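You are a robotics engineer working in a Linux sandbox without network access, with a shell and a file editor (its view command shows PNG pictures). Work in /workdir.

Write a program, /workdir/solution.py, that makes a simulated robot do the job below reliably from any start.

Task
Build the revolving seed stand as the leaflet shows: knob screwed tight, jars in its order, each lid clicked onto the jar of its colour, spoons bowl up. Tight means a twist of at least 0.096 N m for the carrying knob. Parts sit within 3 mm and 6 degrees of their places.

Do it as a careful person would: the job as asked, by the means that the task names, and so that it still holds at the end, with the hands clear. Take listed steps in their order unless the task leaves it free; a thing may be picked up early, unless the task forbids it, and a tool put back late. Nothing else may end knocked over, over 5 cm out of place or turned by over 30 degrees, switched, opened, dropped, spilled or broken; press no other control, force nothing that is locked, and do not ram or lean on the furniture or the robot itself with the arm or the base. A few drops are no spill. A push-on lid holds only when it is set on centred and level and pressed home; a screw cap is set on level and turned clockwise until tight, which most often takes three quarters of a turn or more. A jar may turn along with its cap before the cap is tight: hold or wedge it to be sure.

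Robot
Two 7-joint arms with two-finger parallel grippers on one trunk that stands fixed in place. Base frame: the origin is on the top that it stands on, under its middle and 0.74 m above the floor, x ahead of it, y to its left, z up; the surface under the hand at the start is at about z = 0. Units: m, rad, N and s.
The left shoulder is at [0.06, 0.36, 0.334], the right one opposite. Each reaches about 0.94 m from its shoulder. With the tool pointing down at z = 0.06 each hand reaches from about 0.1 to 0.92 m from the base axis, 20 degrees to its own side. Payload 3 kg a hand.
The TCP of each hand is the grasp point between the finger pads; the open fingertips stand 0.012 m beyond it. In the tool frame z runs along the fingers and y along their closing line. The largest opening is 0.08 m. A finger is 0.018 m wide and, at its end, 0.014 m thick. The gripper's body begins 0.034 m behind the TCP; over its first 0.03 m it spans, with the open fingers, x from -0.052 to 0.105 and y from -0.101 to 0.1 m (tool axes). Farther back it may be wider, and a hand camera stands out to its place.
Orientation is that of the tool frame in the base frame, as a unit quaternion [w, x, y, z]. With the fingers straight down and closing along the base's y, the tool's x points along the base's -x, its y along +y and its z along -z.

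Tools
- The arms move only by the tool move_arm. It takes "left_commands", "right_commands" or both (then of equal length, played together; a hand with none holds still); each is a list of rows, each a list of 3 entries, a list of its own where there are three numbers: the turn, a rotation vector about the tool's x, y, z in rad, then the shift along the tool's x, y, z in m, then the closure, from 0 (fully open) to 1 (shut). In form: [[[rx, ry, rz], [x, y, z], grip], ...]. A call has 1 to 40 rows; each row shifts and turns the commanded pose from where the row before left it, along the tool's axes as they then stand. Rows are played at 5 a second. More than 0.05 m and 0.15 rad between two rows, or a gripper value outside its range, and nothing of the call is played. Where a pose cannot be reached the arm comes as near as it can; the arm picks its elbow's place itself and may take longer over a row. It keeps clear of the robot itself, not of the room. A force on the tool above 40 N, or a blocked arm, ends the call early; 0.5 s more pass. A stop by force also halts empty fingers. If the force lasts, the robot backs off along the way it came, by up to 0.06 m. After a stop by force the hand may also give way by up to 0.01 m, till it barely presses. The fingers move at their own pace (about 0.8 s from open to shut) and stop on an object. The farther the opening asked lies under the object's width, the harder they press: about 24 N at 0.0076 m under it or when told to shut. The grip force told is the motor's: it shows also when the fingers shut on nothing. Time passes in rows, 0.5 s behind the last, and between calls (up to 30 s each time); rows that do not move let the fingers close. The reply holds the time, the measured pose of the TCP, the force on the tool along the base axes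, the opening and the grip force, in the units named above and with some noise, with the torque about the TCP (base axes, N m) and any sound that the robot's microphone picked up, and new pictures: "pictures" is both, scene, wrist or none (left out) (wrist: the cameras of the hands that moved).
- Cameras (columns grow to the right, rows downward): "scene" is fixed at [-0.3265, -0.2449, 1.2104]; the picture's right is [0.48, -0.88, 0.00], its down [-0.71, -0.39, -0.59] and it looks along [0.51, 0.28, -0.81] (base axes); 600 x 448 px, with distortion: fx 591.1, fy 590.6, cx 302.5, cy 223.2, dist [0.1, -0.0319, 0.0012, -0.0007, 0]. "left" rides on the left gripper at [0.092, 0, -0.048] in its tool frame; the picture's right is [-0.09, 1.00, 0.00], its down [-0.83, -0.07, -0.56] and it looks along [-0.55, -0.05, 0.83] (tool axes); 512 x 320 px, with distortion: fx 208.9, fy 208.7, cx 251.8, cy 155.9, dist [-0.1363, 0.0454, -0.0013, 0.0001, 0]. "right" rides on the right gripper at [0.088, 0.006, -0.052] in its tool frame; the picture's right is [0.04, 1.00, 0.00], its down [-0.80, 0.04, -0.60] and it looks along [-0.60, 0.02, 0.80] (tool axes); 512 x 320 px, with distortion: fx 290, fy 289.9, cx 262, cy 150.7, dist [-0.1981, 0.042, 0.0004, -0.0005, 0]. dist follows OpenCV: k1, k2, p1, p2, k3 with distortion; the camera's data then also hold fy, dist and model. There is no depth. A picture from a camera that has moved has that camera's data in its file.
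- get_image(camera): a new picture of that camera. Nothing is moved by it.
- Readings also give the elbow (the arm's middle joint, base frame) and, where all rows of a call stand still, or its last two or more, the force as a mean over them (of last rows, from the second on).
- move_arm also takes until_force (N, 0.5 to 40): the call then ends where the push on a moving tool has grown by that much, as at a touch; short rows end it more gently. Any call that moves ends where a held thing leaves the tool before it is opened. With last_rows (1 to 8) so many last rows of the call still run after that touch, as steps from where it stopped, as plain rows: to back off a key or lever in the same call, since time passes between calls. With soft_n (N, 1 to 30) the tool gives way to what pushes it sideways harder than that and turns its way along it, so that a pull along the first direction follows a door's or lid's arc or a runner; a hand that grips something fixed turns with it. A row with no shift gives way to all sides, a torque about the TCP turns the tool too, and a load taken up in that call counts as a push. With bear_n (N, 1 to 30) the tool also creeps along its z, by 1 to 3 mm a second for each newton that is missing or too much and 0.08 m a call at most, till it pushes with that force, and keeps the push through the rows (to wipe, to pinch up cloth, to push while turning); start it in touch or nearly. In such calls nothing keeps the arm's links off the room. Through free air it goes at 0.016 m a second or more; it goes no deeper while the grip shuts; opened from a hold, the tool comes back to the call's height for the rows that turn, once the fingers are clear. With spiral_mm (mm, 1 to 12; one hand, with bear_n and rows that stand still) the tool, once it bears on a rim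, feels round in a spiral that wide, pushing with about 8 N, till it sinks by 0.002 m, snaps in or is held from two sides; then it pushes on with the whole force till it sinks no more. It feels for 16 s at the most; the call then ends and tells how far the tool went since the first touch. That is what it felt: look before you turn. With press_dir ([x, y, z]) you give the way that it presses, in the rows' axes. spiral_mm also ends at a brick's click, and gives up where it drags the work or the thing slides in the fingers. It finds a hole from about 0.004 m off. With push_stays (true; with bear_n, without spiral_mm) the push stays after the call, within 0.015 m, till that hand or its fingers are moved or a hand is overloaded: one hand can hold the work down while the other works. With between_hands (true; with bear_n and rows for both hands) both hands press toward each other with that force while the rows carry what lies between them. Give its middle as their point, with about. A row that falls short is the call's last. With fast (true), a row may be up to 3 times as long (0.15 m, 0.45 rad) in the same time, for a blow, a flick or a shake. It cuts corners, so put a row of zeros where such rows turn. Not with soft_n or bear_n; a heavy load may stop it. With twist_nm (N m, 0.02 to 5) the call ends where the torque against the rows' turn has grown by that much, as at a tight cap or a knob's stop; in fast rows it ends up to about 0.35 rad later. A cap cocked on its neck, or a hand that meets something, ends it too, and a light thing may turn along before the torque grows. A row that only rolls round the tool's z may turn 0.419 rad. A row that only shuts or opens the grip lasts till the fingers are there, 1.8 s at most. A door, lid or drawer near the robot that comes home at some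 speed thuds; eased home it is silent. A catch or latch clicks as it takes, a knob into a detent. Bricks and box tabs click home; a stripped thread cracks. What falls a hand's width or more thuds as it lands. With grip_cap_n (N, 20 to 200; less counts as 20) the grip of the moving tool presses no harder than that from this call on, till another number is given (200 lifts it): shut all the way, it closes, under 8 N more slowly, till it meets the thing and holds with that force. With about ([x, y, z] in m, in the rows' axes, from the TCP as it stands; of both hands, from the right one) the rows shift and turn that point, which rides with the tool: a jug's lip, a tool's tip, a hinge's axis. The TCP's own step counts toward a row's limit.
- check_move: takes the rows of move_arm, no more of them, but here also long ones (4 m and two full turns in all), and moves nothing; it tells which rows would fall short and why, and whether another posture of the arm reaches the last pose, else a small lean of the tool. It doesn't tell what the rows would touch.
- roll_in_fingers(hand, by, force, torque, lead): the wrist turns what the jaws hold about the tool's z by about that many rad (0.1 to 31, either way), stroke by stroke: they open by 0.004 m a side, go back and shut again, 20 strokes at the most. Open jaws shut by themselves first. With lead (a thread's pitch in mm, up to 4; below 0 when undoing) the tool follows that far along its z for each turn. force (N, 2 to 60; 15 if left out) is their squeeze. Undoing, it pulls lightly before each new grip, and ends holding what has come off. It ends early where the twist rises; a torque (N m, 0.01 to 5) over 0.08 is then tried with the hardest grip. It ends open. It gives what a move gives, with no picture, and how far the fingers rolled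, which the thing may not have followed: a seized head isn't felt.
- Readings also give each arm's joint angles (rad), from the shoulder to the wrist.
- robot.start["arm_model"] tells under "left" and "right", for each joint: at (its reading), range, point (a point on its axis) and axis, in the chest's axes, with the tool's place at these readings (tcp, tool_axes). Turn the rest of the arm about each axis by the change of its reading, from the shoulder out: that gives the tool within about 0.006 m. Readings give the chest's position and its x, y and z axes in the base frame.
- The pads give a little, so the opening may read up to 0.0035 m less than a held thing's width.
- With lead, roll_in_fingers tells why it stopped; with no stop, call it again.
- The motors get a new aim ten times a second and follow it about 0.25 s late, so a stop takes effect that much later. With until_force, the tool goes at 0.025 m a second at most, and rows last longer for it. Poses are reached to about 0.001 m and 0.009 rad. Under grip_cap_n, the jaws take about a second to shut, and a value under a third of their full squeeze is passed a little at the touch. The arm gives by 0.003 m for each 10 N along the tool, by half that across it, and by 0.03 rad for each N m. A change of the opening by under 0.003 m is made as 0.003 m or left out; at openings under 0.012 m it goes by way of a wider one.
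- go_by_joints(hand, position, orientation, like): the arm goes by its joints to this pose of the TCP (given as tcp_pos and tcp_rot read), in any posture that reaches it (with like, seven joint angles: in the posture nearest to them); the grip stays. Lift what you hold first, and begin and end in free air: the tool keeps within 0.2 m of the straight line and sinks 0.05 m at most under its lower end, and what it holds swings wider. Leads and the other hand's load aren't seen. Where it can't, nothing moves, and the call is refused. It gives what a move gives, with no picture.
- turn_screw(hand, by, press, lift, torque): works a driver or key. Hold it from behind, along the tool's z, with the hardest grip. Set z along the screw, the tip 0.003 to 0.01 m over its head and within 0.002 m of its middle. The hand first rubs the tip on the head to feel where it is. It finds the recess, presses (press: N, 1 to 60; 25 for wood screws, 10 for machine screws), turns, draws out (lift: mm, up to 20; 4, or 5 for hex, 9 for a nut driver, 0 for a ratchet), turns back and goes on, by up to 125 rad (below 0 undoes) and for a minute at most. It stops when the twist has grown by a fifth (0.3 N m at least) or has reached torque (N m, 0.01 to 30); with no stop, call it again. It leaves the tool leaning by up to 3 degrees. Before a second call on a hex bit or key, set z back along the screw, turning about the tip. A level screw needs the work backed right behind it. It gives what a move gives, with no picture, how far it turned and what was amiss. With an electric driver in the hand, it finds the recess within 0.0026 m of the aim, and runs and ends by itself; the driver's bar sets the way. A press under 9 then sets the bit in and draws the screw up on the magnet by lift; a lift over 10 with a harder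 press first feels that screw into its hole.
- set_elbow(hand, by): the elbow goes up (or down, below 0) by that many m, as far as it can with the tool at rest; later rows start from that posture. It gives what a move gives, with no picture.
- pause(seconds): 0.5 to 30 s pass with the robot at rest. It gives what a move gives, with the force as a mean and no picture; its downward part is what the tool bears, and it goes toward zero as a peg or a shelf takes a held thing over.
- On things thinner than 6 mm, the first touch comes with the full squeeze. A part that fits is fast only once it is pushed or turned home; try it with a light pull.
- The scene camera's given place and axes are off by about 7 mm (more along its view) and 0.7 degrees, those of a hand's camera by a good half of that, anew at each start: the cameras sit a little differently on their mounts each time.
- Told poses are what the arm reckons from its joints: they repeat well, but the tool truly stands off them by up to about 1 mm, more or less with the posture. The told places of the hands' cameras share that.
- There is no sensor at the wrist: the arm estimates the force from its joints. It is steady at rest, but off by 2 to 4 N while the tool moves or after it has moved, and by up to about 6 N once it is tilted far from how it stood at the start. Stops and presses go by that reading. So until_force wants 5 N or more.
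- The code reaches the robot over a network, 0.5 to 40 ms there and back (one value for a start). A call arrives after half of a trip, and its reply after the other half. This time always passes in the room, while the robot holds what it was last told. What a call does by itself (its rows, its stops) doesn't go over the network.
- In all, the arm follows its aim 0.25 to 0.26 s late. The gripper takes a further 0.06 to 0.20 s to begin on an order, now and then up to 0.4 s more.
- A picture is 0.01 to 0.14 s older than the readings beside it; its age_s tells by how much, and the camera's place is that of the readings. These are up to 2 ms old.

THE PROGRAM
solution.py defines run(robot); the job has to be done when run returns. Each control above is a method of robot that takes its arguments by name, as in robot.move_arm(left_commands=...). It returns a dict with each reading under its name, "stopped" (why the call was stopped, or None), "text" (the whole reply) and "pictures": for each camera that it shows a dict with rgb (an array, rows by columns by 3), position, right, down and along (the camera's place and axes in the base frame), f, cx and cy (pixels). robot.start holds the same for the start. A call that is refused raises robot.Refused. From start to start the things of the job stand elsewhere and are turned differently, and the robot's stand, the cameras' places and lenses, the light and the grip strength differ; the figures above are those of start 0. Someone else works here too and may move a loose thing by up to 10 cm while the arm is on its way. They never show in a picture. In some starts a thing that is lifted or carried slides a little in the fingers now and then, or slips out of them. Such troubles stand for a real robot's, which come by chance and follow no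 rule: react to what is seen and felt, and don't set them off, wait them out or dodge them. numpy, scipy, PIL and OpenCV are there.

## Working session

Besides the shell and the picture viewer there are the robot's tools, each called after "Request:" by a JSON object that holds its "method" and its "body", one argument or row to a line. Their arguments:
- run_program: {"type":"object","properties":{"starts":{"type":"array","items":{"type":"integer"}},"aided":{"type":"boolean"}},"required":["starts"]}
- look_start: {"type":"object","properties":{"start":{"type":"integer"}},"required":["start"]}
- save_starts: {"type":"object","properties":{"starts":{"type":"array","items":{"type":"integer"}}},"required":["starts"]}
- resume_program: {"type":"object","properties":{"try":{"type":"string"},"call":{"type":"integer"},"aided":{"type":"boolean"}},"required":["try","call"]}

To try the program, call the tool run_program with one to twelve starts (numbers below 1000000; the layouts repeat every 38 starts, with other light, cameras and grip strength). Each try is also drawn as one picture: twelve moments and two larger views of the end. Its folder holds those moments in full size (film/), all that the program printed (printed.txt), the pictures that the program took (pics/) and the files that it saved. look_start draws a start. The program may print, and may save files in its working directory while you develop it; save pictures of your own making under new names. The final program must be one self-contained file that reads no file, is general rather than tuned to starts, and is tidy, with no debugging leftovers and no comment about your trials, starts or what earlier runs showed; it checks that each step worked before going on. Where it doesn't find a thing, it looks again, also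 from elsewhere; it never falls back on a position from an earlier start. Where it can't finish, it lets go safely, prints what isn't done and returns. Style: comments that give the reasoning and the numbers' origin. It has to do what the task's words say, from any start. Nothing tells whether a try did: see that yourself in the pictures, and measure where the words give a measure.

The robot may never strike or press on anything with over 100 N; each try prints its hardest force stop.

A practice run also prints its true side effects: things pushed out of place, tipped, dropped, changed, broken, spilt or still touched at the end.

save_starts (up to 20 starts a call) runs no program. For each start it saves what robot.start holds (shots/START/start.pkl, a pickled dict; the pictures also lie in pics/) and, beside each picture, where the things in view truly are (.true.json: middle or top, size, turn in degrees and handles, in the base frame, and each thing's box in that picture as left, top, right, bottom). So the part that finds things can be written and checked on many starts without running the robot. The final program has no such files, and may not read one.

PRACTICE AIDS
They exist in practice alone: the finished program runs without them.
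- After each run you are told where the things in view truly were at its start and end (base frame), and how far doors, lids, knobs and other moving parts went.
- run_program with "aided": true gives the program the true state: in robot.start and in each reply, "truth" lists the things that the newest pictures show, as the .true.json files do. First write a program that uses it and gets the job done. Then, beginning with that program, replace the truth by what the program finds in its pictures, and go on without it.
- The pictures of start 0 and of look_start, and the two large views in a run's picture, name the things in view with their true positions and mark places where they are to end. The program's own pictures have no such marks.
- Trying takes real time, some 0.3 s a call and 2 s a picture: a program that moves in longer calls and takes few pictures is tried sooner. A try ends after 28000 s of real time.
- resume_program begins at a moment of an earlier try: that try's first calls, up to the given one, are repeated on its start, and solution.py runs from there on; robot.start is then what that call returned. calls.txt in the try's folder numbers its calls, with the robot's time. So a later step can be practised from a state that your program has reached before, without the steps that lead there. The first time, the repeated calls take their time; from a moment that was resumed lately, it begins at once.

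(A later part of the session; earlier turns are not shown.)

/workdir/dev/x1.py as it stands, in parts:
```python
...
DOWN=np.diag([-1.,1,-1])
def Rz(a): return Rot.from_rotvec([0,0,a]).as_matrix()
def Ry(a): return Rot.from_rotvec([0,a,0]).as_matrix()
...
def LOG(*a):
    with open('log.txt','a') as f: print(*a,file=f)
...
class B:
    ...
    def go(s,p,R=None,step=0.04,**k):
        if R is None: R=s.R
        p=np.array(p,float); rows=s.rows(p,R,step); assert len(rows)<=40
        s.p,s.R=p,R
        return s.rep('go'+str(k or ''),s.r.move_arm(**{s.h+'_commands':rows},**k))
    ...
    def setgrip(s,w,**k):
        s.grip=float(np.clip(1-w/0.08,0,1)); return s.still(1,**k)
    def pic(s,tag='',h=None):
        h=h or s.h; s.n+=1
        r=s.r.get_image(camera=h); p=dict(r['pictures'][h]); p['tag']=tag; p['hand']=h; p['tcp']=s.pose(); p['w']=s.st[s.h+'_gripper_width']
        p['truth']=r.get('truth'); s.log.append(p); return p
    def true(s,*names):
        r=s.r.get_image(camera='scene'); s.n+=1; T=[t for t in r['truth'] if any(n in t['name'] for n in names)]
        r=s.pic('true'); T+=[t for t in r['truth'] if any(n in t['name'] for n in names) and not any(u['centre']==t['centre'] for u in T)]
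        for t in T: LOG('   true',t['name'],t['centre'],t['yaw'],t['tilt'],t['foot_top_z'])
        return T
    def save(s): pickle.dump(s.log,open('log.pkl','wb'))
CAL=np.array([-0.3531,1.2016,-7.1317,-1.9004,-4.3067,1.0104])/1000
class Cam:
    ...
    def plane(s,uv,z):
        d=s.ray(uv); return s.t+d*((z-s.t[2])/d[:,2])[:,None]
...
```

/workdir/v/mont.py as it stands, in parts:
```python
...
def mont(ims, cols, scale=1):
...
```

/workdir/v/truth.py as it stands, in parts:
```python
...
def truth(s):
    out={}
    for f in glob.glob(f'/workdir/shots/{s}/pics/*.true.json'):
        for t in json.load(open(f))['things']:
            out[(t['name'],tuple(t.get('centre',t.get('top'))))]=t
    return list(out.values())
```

View /workdir/v/a.png

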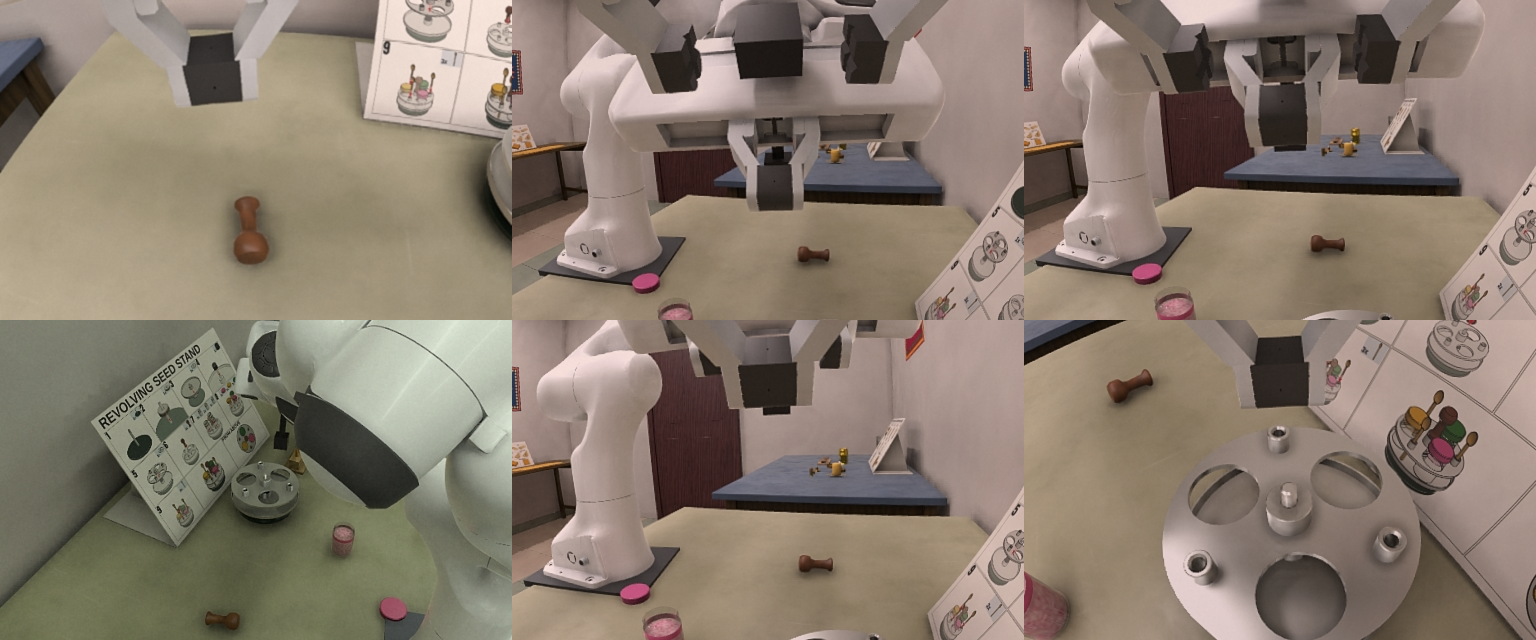

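```bash
cd /workdir && ls && ls runs && cat dev/x1.py
```

```text
dev
pics
runs
shots
solution.py
start0
v
003_start15
004_start15
005_start15
006_start15
007_start15
008_start15
009_start15
010_start15
011_start0
011_start12
011_start4
012_start15
013_start15
import numpy as np, cv2, pickle
from scipy.spatial.transform import Rotation as Rot
from scipy.optimize import least_squares
np.set_printoptions(precision=2,suppress=True,linewidth=200)
def q2R(q): return Rot.from_quat([q[1],q[2],q[3],q[0]]).as_matrix()
def R2q(R):
    q=Rot.from_matrix(R).as_quat(); return [float(q[3]),float(q[0]),float(q[1]),float(q[2])]
DOWN=np.diag([-1.,1,-1])
def Rz(a): return Rot.from_rotvec([0,0,a]).as_matrix()
def Ry(a): return Rot.from_rotvec([0,a,0]).as_matrix()
def Rx(a): return Rot.from_rotvec([a,0,0]).as_matrix()
def LOG(*a):
    with open('log.txt','a') as f: print(*a,file=f)
KNOWN=('stops so far','clock','left_','right_','chest','left joints','right joints')
class B:
    def __init__(s,robot,h='left'):
        s.r=robot; s.st=robot.start; s.log=[]; s.h=h
        s.grip=1-s.st[h+'_gripper_width']/0.08 if s.st[h+'_gripper_force']<3 else 1.0; s.grip=float(np.clip(s.grip,0,1))
        s.p,s.R=s.pose(); s.n=0
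    def pose(s): return np.array(s.st[s.h+'_tcp_pos']),q2R(s.st[s.h+'_tcp_rot'])
    def rep(s,what,st):
        s.st=st; h=s.h; p1,R1=s.pose(); s.n+=1
        LOG(s.n,what,'at',p1*1000,'e',(p1-s.p)*1000,Rot.from_matrix(s.R.T@R1).as_rotvec().round(4)*1000,'t',st['clock'],'F',st[h+'_contact_force'],st[h+'_ft_torque'],'w',st[h+'_gripper_width'],st[h+'_gripper_force'],' | '.join(l[:160].replace('the force on the tool changed by as much as was asked; the commanded pose now lies on the row\'s line, as far along as the tool got','touch') for l in st['text'].split('\n') if not l.startswith(KNOWN)))
        if st['stopped'] or 'out of reach' in st['text'] or np.linalg.norm(p1-s.p)>0.012: s.p,s.R=s.pose()
        return st
    def rows(s,p,R,step=0.045,turn=0.14):
        p0,R0=s.p,s.R; rv=Rot.from_matrix(R0.T@R).as_rotvec()
        n=int(max(1,np.ceil(np.linalg.norm(p-p0)/step),np.ceil(np.linalg.norm(rv)/turn)))
        return [[(rv/n).tolist(),((R0@Rot.from_rotvec(rv*i/n).as_matrix()).T@(p-p0)/n).tolist(),s.grip] for i in range(n)]
    def go(s,p,R=None,step=0.04,**k):
        if R is None: R=s.R
        p=np.array(p,float); rows=s.rows(p,R,step); assert len(rows)<=40
        s.p,s.R=p,R
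        return s.rep('go'+str(k or ''),s.r.move_arm(**{s.h+'_commands':rows},**k))
    def still(s,n,**k):
        st=s.rep('still'+str(k or ''),s.r.move_arm(**{s.h+'_commands':[[[0,0,0],[0,0,0],s.grip]]*n},**k))
        if 'bear_n' in k or 'soft_n' in k: s.p,s.R=s.pose()
        return st
    def setgrip(s,w,**k):
        s.grip=float(np.clip(1-w/0.08,0,1)); return s.still(1,**k)
    def pic(s,tag='',h=None):
        h=h or s.h; s.n+=1
        r=s.r.get_image(camera=h); p=dict(r['pictures'][h]); p['tag']=tag; p['hand']=h; p['tcp']=s.pose(); p['w']=s.st[s.h+'_gripper_width']
        p['truth']=r.get('truth'); s.log.append(p); return p
    def true(s,*names):
        r=s.r.get_image(camera='scene'); s.n+=1; T=[t for t in r['truth'] if any(n in t['name'] for n in names)]
        r=s.pic('true'); T+=[t for t in r['truth'] if any(n in t['name'] for n in names) and not any(u['centre']==t['centre'] for u in T)]
        for t in T: LOG('   true',t['name'],t['centre'],t['yaw'],t['tilt'],t['foot_top_z'])
        return T
    def save(s): pickle.dump(s.log,open('log.pkl','wb'))
CAL=np.array([-0.3531,1.2016,-7.1317,-1.9004,-4.3067,1.0104])/1000
class Cam:
    def __init__(s,p,c=np.zeros(6)):
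        s.p=p; R=np.array([p['right'],p['down'],p['along']]).T; u,_,v=np.linalg.svd(R); R=u@v
        s.R0=R; s.R=R@Rot.from_rotvec(c[3:]).as_matrix(); s.t=np.array(p['position'])+R@c[:3]
        s.K=np.array([[p['f'],0,p['cx']],[0,p['fy'],p['cy']],[0,0,1]]); s.d=np.array(p['dist'],float); s.rgb=p['rgb']
    def proj(s,X):
        c=(np.asarray(X)-s.t)@s.R; x=c[...,0]/c[...,2]; y=c[...,1]/c[...,2]; r=x*x+y*y; k1,k2,p1,p2,k3=s.d
        g=1+r*(k1+r*(k2+r*k3))
        return np.stack([s.K[0,0]*(x*g+2*p1*x*y+p2*(r+2*x*x))+s.K[0,2],s.K[1,1]*(y*g+p1*(r+2*y*y)+2*p2*x*y)+s.K[1,2]],-1)
    def norm(s,uv):
        n=cv2.undistortPointsIter(np.asarray(uv,float).reshape(-1,1,2),s.K,s.d,None,None,(3,50,1e-9)).reshape(-1,2)
        return np.c_[n,np.ones(len(n))]
    def ray(s,uv):
        d=s.norm(uv)@s.R.T; return d/np.linalg.norm(d,axis=1)[:,None]
    def plane(s,uv,z):
        d=s.ray(uv); return s.t+d*((z-s.t[2])/d[:,2])[:,None]
def tri(cams,uvs):
    A=np.zeros((3,3)); b=np.zeros(3)
    for c,uv in zip(cams,uvs):
        d=c.ray(uv)[0]; M=np.eye(3)-np.outer(d,d); A+=M; b+=M@c.t
    return np.linalg.solve(A,b)
def ring(c,r,n=72):
    a=np.arange(n)*2*np.pi/n
    return np.asarray(c)+r*np.c_[np.cos(a),np.sin(a),0*a]
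def edges(cam,P,w):
    uv=cam.proj(P); t=np.roll(uv,-1,0)-np.roll(uv,1,0); t/=np.linalg.norm(t,axis=1)[:,None]; n=np.c_[t[:,1],-t[:,0]]
    s=np.arange(-w-1,w+1.01,0.25); Q=(uv[:,None]+s[None,:,None]*n[:,None]).astype(np.float32)
    v=cv2.remap(cam.rgb.astype(np.float32),Q[...,0],Q[...,1],cv2.INTER_CUBIC)
    g=np.linalg.norm(v[:,6:]-v[:,:-6],axis=2); s=s[3:-3]; i=np.argmax(g*np.exp(-(s/w)**2),1)
    ok=(g.max(1)>8)&(uv[:,0]>6)&(uv[:,0]<505)&(uv[:,1]>6)&(uv[:,1]<313)
    i2=np.array([max(0,k-2)+np.argmax(gg[max(0,k-2):k+3]) for k,gg in zip(i,g)])
    return uv+n*s[i2][:,None],n,ok
def fit(cam,x,rings,ws=(8,5,3,2,1.5)):
    x=np.array(x,float)
    def P(x,g):
        a=x[2]+g[4] if len(g)>3 else 0; o=g[3] if len(g)>3 else 0
        return ring([x[0]+o*np.cos(a),x[1]+o*np.sin(a),g[0]],g[1])
    for w in ws:
        E=[]
        for g in rings:
            Q=P(x,g); e,n,ok=edges(cam,Q,w); f=((Q-Q.mean(0))*(cam.t-Q)).sum(1)
            if g[2]: ok&=f*g[2]>0
            E.append((e,n,ok))
        r=least_squares(lambda x:np.concatenate([((cam.proj(P(x,g))-e)*n).sum(1)[ok] for g,(e,n,ok) in zip(rings,E)]),x,loss='cauchy',f_scale=w/4,x_scale=1e-3); x=r.x
    LOG('   fit',x*1000,len(r.fun),np.median(abs(r.fun)).round(2)); return x
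Z0=-.0058
RINGS={'foot':[(.005,.0619,-1),(-.0024,.0617,1)],'bearing':[(.0034,.0044,0),(.0047,.0186,-1)],'dish':[(.012,.0042,0),(.012,.0118,0)],'sleeve':[(.0095,.0099,-1),(-.0047,.0099,1)],'plate':[(.0138,.0042,0),(.0138,.0117,0)],
 'seed jar':[(.0458,.0212,1),(.0383,.0209,1),(.0458,.021,-1)],'jar lid':[(.0053,.0235,-1),(-.005,.0235,1)]}
```

```bash
cd /workdir && sed -n '/^def run/,$p' solution.py; cat v/kin.py; cat v/cam.py; cat v/last.sh; cat v/mont.py; cat v/truth.py
```

```text
def run(robot):
  b=B(robot); r=B(robot,'right')
  try:
    F=np.array([.4268,.0436]); RF=Rz(-0.7)@DOWN
    b.go([0.42,0.1,0.2],Rz(-1.5)@DOWN)
    for n,w,yaw,zg,c in (('dish',.045,-.3,.0175,[.3635,.2934]),('sleeve',.04,-1.9,.0135,[.2963,.0223]),('plate',.045,-.3,.0175,[.5453,.4061])):
        b.setgrip(w); c=np.array(c)
        R=Rz(yaw)@DOWN; b.go([c[0],c[1],.15],R); b.go([c[0],c[1],.055],step=.02)
        b.go([c[0],c[1],-.005+zg],step=.005,until_force=8); b.setgrip(0); g=b.pose()[0]; b.go([c[0],c[1],.15],step=.03)
        dx=(c-g[:2])@R[:2,0]; f=F-RF[:2,0]*dx
        b.go([f[0],f[1],.15],RF); b.go([f[0],f[1],Z0+.091+zg+.004],step=.02); e=b.pose()[0]-b.p; b.go(b.p-e*[.5,.5,0])
        st=b.go([b.p[0],b.p[1],Z0+max(.061,.064+zg if n=='plate' else 0)],step=.002,until_force=10)
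        if st['stopped']: b.still(5,bear_n=6,spiral_mm=4)
        elif n!='dish': b.go(b.p-[0,0,.02],step=.002,until_force=6); b.go(b.p+[0,0,.001])
        b.setgrip(w); b.go([b.p[0],b.p[1],.15],step=.03); b.true(n)
    a=np.array([np.cos(1.24),np.sin(1.24),0]); c=np.array([.4752,.1652,0])+a*.017
    R=Rz(1.24-np.pi)@DOWN; b.setgrip(.05); b.go([c[0],c[1],.15],R); b.go([c[0],c[1],.06],step=.02)
    b.go([c[0],c[1],-.005+.016],step=.003,until_force=8); b.setgrip(0); b.go([c[0],c[1],.15],step=.02)
    b.go([.42,.36,.15],DOWN); b.go([.42,.36,.02],step=.02); b.go([.42,.36,.005],step=.002,until_force=6); b.setgrip(.05); b.go([.42-.026,.36,.009],step=.005); b.setgrip(0)
    b.go([.4,.36,.2],step=.03); b.pic('held')
    RA=Rz(-np.pi/2)@DOWN@Ry(-np.pi/4); RB=Rz(np.pi/2)@DOWN@Ry(-np.pi/4+.07); P=np.array([.38,0,.25])
    b.go(P,RA); r.setgrip(.05); a=-RB[:,2]
    r.go(P+a*.15,RB); r.go(P+a*.075,step=.02); b.log.append(r.pic('see')); r.go(P+a*.028+RA[:,2]*.002,step=.004,until_force=6); b.log.append(r.pic('see')); b.pic('x','scene')
    r.setgrip(0); b.setgrip(.05); b.go(P-RA[:,2]*.06,step=.01); b.log.append(r.pic('see')); b.go([.35,.55,.35],DOWN)
    RF=Rz(.8)@DOWN; r.go([.40,.0,.25],RF); r.true('knob','foot'); r.go([.4245,.044,.15],RF,step=.02); b.log.append(r.pic('see'))
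  finally: b.save()
import numpy as np, pickle
from scipy.spatial.transform import Rotation as Rot
np.set_printoptions(precision=3,suppress=True,linewidth=160)
DOWN=np.diag([-1.,1,-1])
def Rz(a): return Rot.from_rotvec([0,0,a]).as_matrix()
def Ry(a): return Rot.from_rotvec([0,a,0]).as_matrix()
def Rx(a): return Rot.from_rotvec([a,0,0]).as_matrix()
class Kin:
    def __init__(s,st,h):
        m=st['arm_model'][h]; s.at=np.array(m['at']); s.lo,s.hi=np.array(m['range']).T; c=np.array(st['chest position'])
        s.pt=np.array(m['point'])+c; s.ax=np.array(m['axis']); s.ax/=np.linalg.norm(s.ax,axis=1)[:,None]; s.tcp=np.array(m['tcp'])+c; s.R=np.array(m['tool_axes']).T
    def fk(s,q):
        R=np.eye(3); t=np.zeros(3); P=[];A=[]; Rs=Rot.from_rotvec(s.ax*(q-s.at)[:,None]).as_matrix()
        for i in range(7):
            P.append(R@s.pt[i]+t); A.append(R@s.ax[i]); R=R@Rs[i]; t=P[-1]-R@s.pt[i]
        return R@s.tcp+t,R@s.R,np.array(P),np.array(A)
    def ik(s,p,R,q,n=60):
        q=np.array(q,float)
        for _ in range(n):
            p1,R1,P,A=s.fk(q); e=np.r_[p-p1,0.3*Rot.from_matrix(R@R1.T).as_rotvec()]
            if np.linalg.norm(e)<1e-4: break
            J=np.r_[np.cross(A,p1-P).T,0.3*A.T]; e=e*min(1,0.1/np.linalg.norm(e))
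            d=J.T@np.linalg.solve(J@J.T+1e-4*np.eye(6),e); free=~((q+d>s.hi)|(q+d<s.lo)); 
            if not free.all():
                d0=np.clip(q+d,s.lo,s.hi)-q; d0[free]=0; J2=J*free; d=d0+J2.T@np.linalg.solve(J2@J2.T+1e-3*np.eye(6),e-J@d0)
            q=np.clip(q+d,s.lo,s.hi)
        return q,np.linalg.norm(e)
import numpy as np, cv2, pickle
from scipy.spatial.transform import Rotation as Rot
from scipy.optimize import least_squares
np.set_printoptions(precision=4,suppress=True,linewidth=160)
class Cam:
    def __init__(s,p,c=np.zeros(6)):
        s.p=p; R=np.array([p['right'],p['down'],p['along']]).T; u,_,v=np.linalg.svd(R); R=u@v
        s.R0=R; s.R=R@Rot.from_rotvec(c[3:]).as_matrix(); s.t=np.array(p['position'])+R@c[:3]
        s.K=np.array([[p['f'],0,p['cx']],[0,p['fy'],p['cy']],[0,0,1]]); s.d=np.array(p['dist'],float); s.rgb=p['rgb']
    def proj(s,X):
        c=(np.asarray(X)-s.t)@s.R; x=c[...,0]/c[...,2]; y=c[...,1]/c[...,2]; r=x*x+y*y; k1,k2,p1,p2,k3=s.d
        g=1+r*(k1+r*(k2+r*k3))
        return np.stack([s.K[0,0]*(x*g+2*p1*x*y+p2*(r+2*x*x))+s.K[0,2],s.K[1,1]*(y*g+p1*(r+2*y*y)+2*p2*x*y)+s.K[1,2]],-1)
    def norm(s,uv):
        n=cv2.undistortPointsIter(np.asarray(uv,float).reshape(-1,1,2),s.K,s.d,None,None,(3,50,1e-9)).reshape(-1,2)
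        return np.c_[n,np.ones(len(n))]
    def ray(s,uv):
        d=s.norm(uv)@s.R.T; return d/np.linalg.norm(d,axis=1)[:,None]
    def plane(s,uv,z):
        d=s.ray(uv); return s.t+d*((z-s.t[2])/d[:,2])[:,None]
def tri(cams,uvs):
    A=np.zeros((3,3)); b=np.zeros(3)
    for c,uv in zip(cams,uvs):
        d=c.ray(uv)[0]; M=np.eye(3)-np.outer(d,d); A+=M; b+=M@c.t
    return np.linalg.solve(A,b)
def ring(c,r,n=72):
    a=np.arange(n)*2*np.pi/n
    return np.asarray(c)+r*np.c_[np.cos(a),np.sin(a),0*a]
def crop(cam,X,rad,curves=(),size=500,gain=1):
    uv=cam.proj(X); h=rad*cam.K[0,0]/((X-cam.t)@cam.R[:,2]); k=size/(2*h)
    M=np.array([[-k,0,size/2+k*uv[0]],[0,-k,size/2+k*uv[1]]])
    im=cv2.convertScaleAbs(cv2.warpAffine(cam.rgb[...,::-1].copy(),M,(size,size),flags=cv2.INTER_CUBIC),alpha=gain)
    for c in curves:
        for q in cam.proj(c)@M[:,:2].T+M[:,2]: cv2.circle(im,(int(q[0]*8),int(q[1]*8)),6,(0,0,255),-1,cv2.LINE_AA,3)
    return im
R=$(ls -d runs/* | tail -1); grep -v ' go at' $R/log.txt | tr -s ' ' | sed -E 's/ e \[[^]]*\] \[[^]]*\]//' | cut -c1-330; tail -1 $R/calls.txt
python3 - <<F
import pickle,cv2,sys
sys.path.insert(0,'v')
from mont import mont
L=pickle.load(open('$R/log.pkl','rb'))
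ims=[p['rgb'][::-1,::-1,::-1] if p['hand']!='scene' else p['rgb'][64:384,44:556,::-1] for p in L if p['tag']!='true']
cv2.imwrite('v/a.png',mont(ims,${1:-4},${2:-0.9}))
F
import cv2, numpy as np, sys
def mont(ims, cols, scale=1):
    h=max(i.shape[0] for i in ims); w=max(i.shape[1] for i in ims)
    rows=(len(ims)+cols-1)//cols
    o=np.zeros((rows*h,cols*w,3),np.uint8)
    for k,i in enumerate(ims):
        if i.ndim==2: i=np.dstack([i]*3)
        o[k//cols*h:k//cols*h+i.shape[0],k%cols*w:k%cols*w+i.shape[1]]=i
    if scale!=1: o=cv2.resize(o,None,fx=scale,fy=scale,interpolation=cv2.INTER_CUBIC if scale>1 else cv2.INTER_AREA)
    return o
if __name__=='__main__':
    cv2.imwrite(sys.argv[1],mont([cv2.imread(f) for f in sys.argv[4:]],int(sys.argv[2]),float(sys.argv[3])))
import json,glob,pickle,numpy as np
def truth(s):
    out={}
    for f in glob.glob(f'/workdir/shots/{s}/pics/*.true.json'):
        for t in json.load(open(f))['things']:
            out[(t['name'],tuple(t.get('centre',t.get('top'))))]=t
    return list(out.values())
```

View /workdir/start0/pics/000_scene.png

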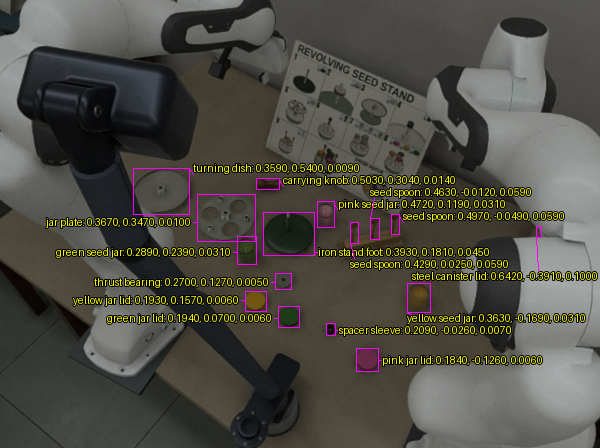

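```bash
cd /workdir && ls v runs/003_start15 runs/003_start15/pics | head -80; python3 - <<F
import pickle,cv2,sys
sys.path.insert(0,'v')
from mont import mont
L=pickle.load(open('runs/003_start15/log.pkl','rb'))
print(len(L),[p['tag'] for p in L])
ims=[p['rgb'][::-1,::-1,::-1] for p in L]
cv2.imwrite('v/a.png',mont(ims[:16],4,0.75))
F
```

```text
runs/003_start15:
calls.txt
film
film.png
log.pkl
pics
printed.txt
solution.py

runs/003_start15/pics:
000_left.json
000_left.png
000_right.json
000_right.png
000_scene.json
000_scene.png
003_left.json
003_left.png
008_left.json
008_left.png
013_left.json
013_left.png
018_left.json
018_left.png
022_left.json
022_left.png
027_left.json
027_left.png
032_left.json
032_left.png
035_left.json
035_left.png
037_left.json
037_left.png
042_right.json
042_right.png
047_right.json
047_right.png

v:
a.png
b.png
ba0.py
cal15.npy
cam.py
geo.py
kin.py
last.sh
mont.py
t.py
truth.py
11 ['jar plate', 'turning dish', 'carrying knob', 'iron stand foot', 'spacer sleeve', 'thrust bearing', 'pink seed jar', 'leaf', 'leaf', 'seed spoon', 'green jar lid']
```

View /workdir/v/a.png

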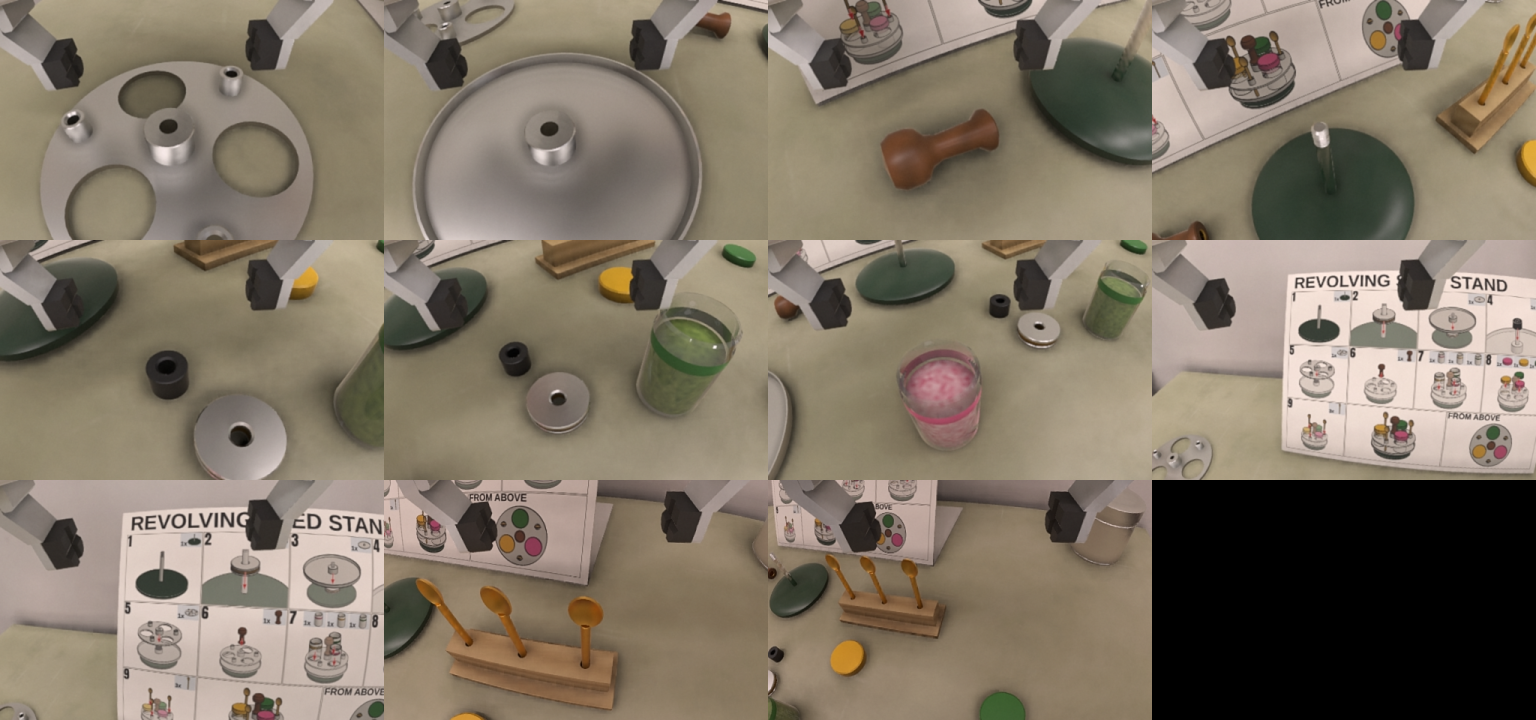

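```bash
cd /workdir && python3 - <<F
import sys
sys.path.insert(0,'v')
from truth import truth
for t in truth(15): print(t['name'],t['centre'],t['size'],t['yaw'],t['tilt'],t['foot_top_z'])
F
tail -32 runs/013_start15/log.txt | cut -c1-200; cat runs/013_start15/printed.txt | tail -30; tail -3 runs/013_start15/calls.txt
```

```text
iron stand foot [0.424, 0.045, 0.04] [0.124, 0.124, 0.091] -124.0 0 [-0.005, 0.086]
thrust bearing [0.251, 0.024, 0.0] [0.038, 0.036, 0.01] 23.0 0 [-0.005, 0.005]
turning dish [0.362, 0.294, 0.004] [0.146, 0.146, 0.018] -107.0 0 [-0.005, 0.013]
spacer sleeve [0.295, 0.024, 0.002] [0.02, 0.02, 0.015] -169.0 0 [-0.005, 0.01]
jar plate [0.544, 0.406, 0.005] [0.142, 0.144, 0.02] 166.0 0 [-0.005, 0.015]
green seed jar [0.208, -0.033, 0.026] [0.042, 0.042, 0.062] 116.0 0 [-0.005, 0.057]
yellow seed jar [0.12, -0.092, 0.026] [0.042, 0.042, 0.062] -107.0 0 [-0.005, 0.057]
pink seed jar [0.248, 0.139, 0.026] [0.042, 0.042, 0.062] 109.0 0 [-0.005, 0.057]
seed spoon [0.379, -0.101, 0.054] [0.018, 0.007, 0.102] -100.0 2 [0.003, 0.105]
seed spoon [0.371, -0.15, 0.054] [0.018, 0.007, 0.102] -100.0 2 [0.003, 0.105]
seed spoon [0.362, -0.199, 0.054] [0.018, 0.007, 0.102] -100.0 2 [0.003, 0.105]
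carrying knob [0.474, 0.166, 0.009] [0.03, 0.03, 0.058] -109.0 86 [-0.008, 0.026]
green jar lid [0.237, -0.291, 0.001] [0.047, 0.047, 0.012] 54.0 0 [-0.005, 0.007]
yellow jar lid [0.3, -0.103, 0.001] [0.047, 0.047, 0.012] -45.0 0 [-0.005, 0.007]
pink jar lid [0.145, 0.264, 0.001] [0.047, 0.047, 0.012] -43.0 0 [-0.005, 0.007]
steel canister lid [0.506, -0.496, 0.095] [0.104, 0.106, 0.024] -160.0 0 [0.083, 0.107]
40 go at [426.3  44.4 107.6] e [0.2  0.35 0.9 ] [ 2.6  1.2 -2.1] t 147.0 F [-1.1, -0.3, -4.1] [0.08, -0.07, 0.08] w 0.0237 34.9 
41 go{'until_force': 10} at [425.7  44.3  89.3] e [-0.4   0.25 13.6 ] [ 2.6  1.2 -2.1] t 149.7 F [-2.1, -1.1, 0.5] [0.05, -0.22, 0.14] w 0.0237 35.3 stopped in row 11 (left hand): the force on the too
42 still{'bear_n': 6, 'spiral_mm': 4} at [425.   44.2  71.1] e [ -0.7  -0.1 -18.2] [-2.7 -7.5  4.5] t 155.3 F [-0.8, -2.0, 0.1] [0.2, -0.27, 0.05] w 0.0237 34.2 the left tool went since the first touc
43 still at [425.   44.2  71.2] e [0.  0.  0.1] [0. 0. 0.] t 156.2 F [-1.5, -2.6, 0.0] [0.22, -0.25, 0.06] w 0.0448 0.0 
44 go at [424.6  44.4 150. ] e [-0.4  0.2  0. ] [0. 0. 0.] t 157.3 F [0.4, -2.3, -0.3] [0.17, -0.07, -0.02] w 0.0448 0.0 
   true jar plate [0.424, 0.044, 0.065] 142.0 1 [0.053, 0.076]
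47 still at [424.8  44.2 150. ] e [-0.2  0.   0. ] [0. 0. 0.] t 158.3 F [-0.1, -2.1, -0.5] [0.13, -0.11, -0.03] w 0.0496 0.0 
48 go at [480.2 180.9 149.5] e [-0.52 -0.38 -0.5 ] [ 1.9 -6.   0.2] t 160.6 F [-0.7, -1.0, -0.1] [-0.04, -0.13, -0.08] w 0.0496 0.0 
49 go at [480.6 180.9  59.2] e [-0.12 -0.38 -0.8 ] [ 1.9 -6.  -4.2] t 162.1 F [-0.5, -1.7, -1.3] [0.03, -0.02, 0.1] w 0.0496 0.1 
50 go{'until_force': 8} at [480.7 180.8  10.1] e [-0.02 -0.48 -0.9 ] [ 1.9 -6.  -2.6] t 166.0 F [-0.5, 0.6, 0.5] [-0.08, -0.1, 0.15] w 0.0496 0.0 
51 still at [480.5 180.7   9.9] e [-0.22 -0.58 -1.1 ] [ 1.9 -6.  -2.6] t 167.7 F [-0.3, 0.6, 0.5] [-0.08, -0.08, 0.16] w 0.0289 35.3 
52 go at [480.9 181.6 149.3] e [ 0.18  0.32 -0.7 ] [ 3.  -7.7 -2.6] t 169.6 F [-1.5, -1.8, 1.9] [0.14, -0.16, -0.06] w 0.0289 35.2 
53 go at [420.  360.5 148.8] e [ 0.   0.5 -1.2] [-4.  0.  4.] t 172.9 F [-0.8, -1.3, 1.0] [0.15, -0.19, -0.04] w 0.0289 34.5 
54 go at [420.  358.9  18.8] e [ 0.  -1.1 -1.2] [6. 2. 6.] t 174.8 F [-1.1, -0.6, 1.3] [0.0, -0.16, 0.05] w 0.0289 35.2 
55 go{'until_force': 6} at [420.6 359.6   9.9] e [ 0.6 -0.4  4.9] [4. 2. 6.] t 176.8 F [-0.3, -0.7, 0.5] [-0.03, 0.01, 0.03] w 0.0289 35.6 stopped in row 7 (left hand): touch
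56 still at [420.6 359.7   9.8] e [ 0.   0.1 -0.1] [0. 0. 0.] t 177.7 F [-0.4, -0.4, 0.2] [-0.03, 0.0, 0.02] w 0.05 0.1 
57 go at [393.8 360.2   8.7] e [-0.2  0.2 -0.3] [0. 0. 0.] t 179.4 F [-0.3, -0.7, 0.6] [0.11, -0.04, 0.0] w 0.05 0.0 
58 still at [393.7 360.2   8.6] e [-0.3  0.2 -0.4] [ 0. -0. -6.] t 180.7 F [-0.5, -0.5, 0.5] [0.12, -0.06, 0.02] w 0.0 18.6 
59 go at [399.2 359.8 200. ] e [-0.8 -0.2  0. ] [ 2. -0. -8.] t 182.8 F [-1.7, -0.9, 1.0] [0.01, -0.19, -0.02] w 0.0 18.6 
61 go at [380.9  -1.  248.8] e [ 0.9 -1.  -1.2] [-2.3  6.8  5.5] t 185.9 F [-0.6, -2.9, -2.4] [-0.14, -0.01, 0.07] w 0.0 18.4 
1 still at [ 349.7 -600.3  349.8] e [ 0.  -0.2  0. ] [0. 0. 0.] t 187.0 F [-0.6, -0.3, -1.0] [0.01, -0.12, 0.02] w 0.05 0.1 
2 go at [379.8 -98.7 363.1] e [-0.2  -0.31 -0.12] [ 0.5 -1.   1.3] t 190.2 F [0.9, 0.2, -0.8] [0.08, -0.06, 0.04] w 0.05 0.0 
3 go at [380.7 -48.9 306.6] e [ 0.7   0.29 -0.01] [1.8 0.3 0.8] t 191.6 F [0.5, 1.0, -1.0] [0.0, -0.1, 0.03] w 0.05 0.0 
5 go{'until_force': 6} at [380.1 -20.6 269.9] e [ 0.1  -0.82  0.18] [-0.8  0.3  1.8] t 194.5 F [1.1, -0.4, 0.3] [0.05, 0.04, 0.22] w 0.05 0.0 
7 still at [380.  -20.4 269.7] e [ 0.   -0.62 -0.02] [-0.8  0.3  1.8] t 196.1 F [0.9, -0.4, 0.2] [0.05, 0.04, 0.19] w 0.0 27.7 
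63 still at [381.   -0.7 248.7] e [ 1.  -0.7 -1.3] [-5.2  5.   2.2] t 197.2 F [-1.3, -3.8, -1.2] [0.02, -0.11, 0.15] w 0.0503 0.0 
64 go at [380.6  41.8 291.5] e [ 0.6  -0.63 -0.93] [-5.2  5.   2.2] t 199.1 F [-1.4, -2.7, -1.2] [-0.09, -0.27, 0.01] w 0.0503 0.1 
65 go at [348.5 549.5 350.6] e [-1.5 -0.5  0.6] [ 6. -2. -8.] t 202.2 F [0.5, -1.2, -0.2] [0.08, -0.14, 0.01] w 0.0503 0.0 
9 go at [400.1  -0.3 250.3] e [ 0.1 -0.3  0.3] [1.8 0.8 2.6] t 204.4 F [-0.8, 0.9, -0.9] [-0.05, -0.03, 0.09] w 0.0 27.5 
   true iron stand foot [0.424, 0.044, 0.04] -125.0 0 [-0.005, 0.086]
   true carrying knob [0.436, 0.353, 0.009] -76.0 85 [-0.014, 0.031]
12 go at [424.3  43.6 150.3] e [-0.2 -0.4  0.3] [0.  0.  0.7] t 206.1 F [0.2, -1.1, 0.6] [0.12, -0.05, -0.01] w 0.0 27.4 
145 204.4 s get_image
146 206.1 s move_arm
147 206.1 s get_image
```

```bash
cd /workdir && cat dev/x1.py > solution.py && cat >> solution.py <<'F'
def run(robot):
  b=B(robot); r=B(robot,'right')
  try:
    r.go([.42,.04,.25]); r.go([.35,-.4,.35],DOWN); r.setgrip(.05)
    b.go([.436,.353,.08],DOWN); p=b.pic('knob'); c=Cam(p,CAL)
    im=p['rgb'].astype(float); m=(im[...,0]>1.35*im[...,1])&(im[...,0]>50)
    n,lab,stt,ce=cv2.connectedComponentsWithStats(m.astype(np.uint8)); k=1+np.argmax(stt[1:,4]); v,u=np.nonzero(lab==k)
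    X=c.plane(np.c_[u,v],.008); m=X.mean(0); a=np.linalg.svd(X-m,full_matrices=False)[2][0]; a*=-np.sign(a[0]); s=(X-m)@a
    ctr=m+a*(s.min()+s.max())/2; LOG('knob',ctr,a,s.min(),s.max())
    yaw=np.arctan2(-a[1],-a[0]); R=Rz(yaw)@DOWN; g=ctr+a*.017
    LOG(robot.check_move(left_commands=[[[0,0,3.1],[0,0,0],b.grip],[[0,.8,0],[0,0,0],b.grip]]))
    LOG(robot.check_move(left_commands=[[[0,0,0],[0.25,0,0],b.grip],[[0,0,0],[0,0,0.05],b.grip]]))
    b.go([g[0],g[1],.06],R); b.go([g[0],g[1],.011],step=.004); b.setgrip(0); b.go([g[0],g[1],.06],step=.02)
    b.go([.46,.36,.06],Rz(yaw-1.6)@DOWN); b.go([.46,.36,.06],Rz(-np.pi)@DOWN); b.go([.46,.36,.0115],step=.004); b.setgrip(.05);  b.go([.46,.36,.1],step=.02)
    b.go([.46,.36,.1],Rz(-1.6)@DOWN); b.go([.46,.36,.08],DOWN@Ry(.82)); p=b.pic('knob'); c=Cam(p,CAL)
    im=p['rgb'].astype(float); m=(im[...,0]>1.35*im[...,1])&(im[...,0]>50)
    n,lab,stt,ce=cv2.connectedComponentsWithStats(m.astype(np.uint8)); k=1+np.argmax(stt[1:,4]); v,u=np.nonzero(lab==k)
    X=c.plane(np.c_[u,v],.008); m=X.mean(0); a=np.linalg.svd(X-m,full_matrices=False)[2][0]; a*=np.sign(a[0]); s=(X-m)@a
    ctr=m+a*(s.min()+s.max())/2; LOG('knob',ctr,a,s.min(),s.max()); yaw=np.arctan2(a[1],a[0]); g=ctr+a*.017
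    b.go([g[0],g[1],.06],Rz(yaw)@DOWN@Ry(.82)); b.go([g[0],g[1],.0115],step=.003,until_force=8); b.pic('at'); b.setgrip(0); b.pic('held'); b.go([g[0],g[1],.12],step=.02); b.true('knob')
    b.go([.48,.36,.1],DOWN@Ry(.82-np.radians(86))); b.true('knob'); b.pic('held'); b.go([.48,.36,.05],step=.01); b.go([.48,.36,.035],step=.001,until_force=5); b.true('knob')
    b.setgrip(.05); b.go([.48,.36,.12],step=.01); b.true('knob'); b.go([.48,.36,.1],DOWN); b.pic('stands')
    b.go([.48,.36,.043],step=.004); b.pic('stands'); b.setgrip(0); b.pic('held'); b.go([.48,.36,.18],step=.02); b.true('knob')
    RF=Rz(-0.7)@DOWN; b.go([.4255,.0442,.18],RF); b.pic('above'); b.go([.4255,.0442,.145],step=.01); b.pic('above'); b.true('knob','foot')
  finally: b.save()
F
```

```text
(no output)
```

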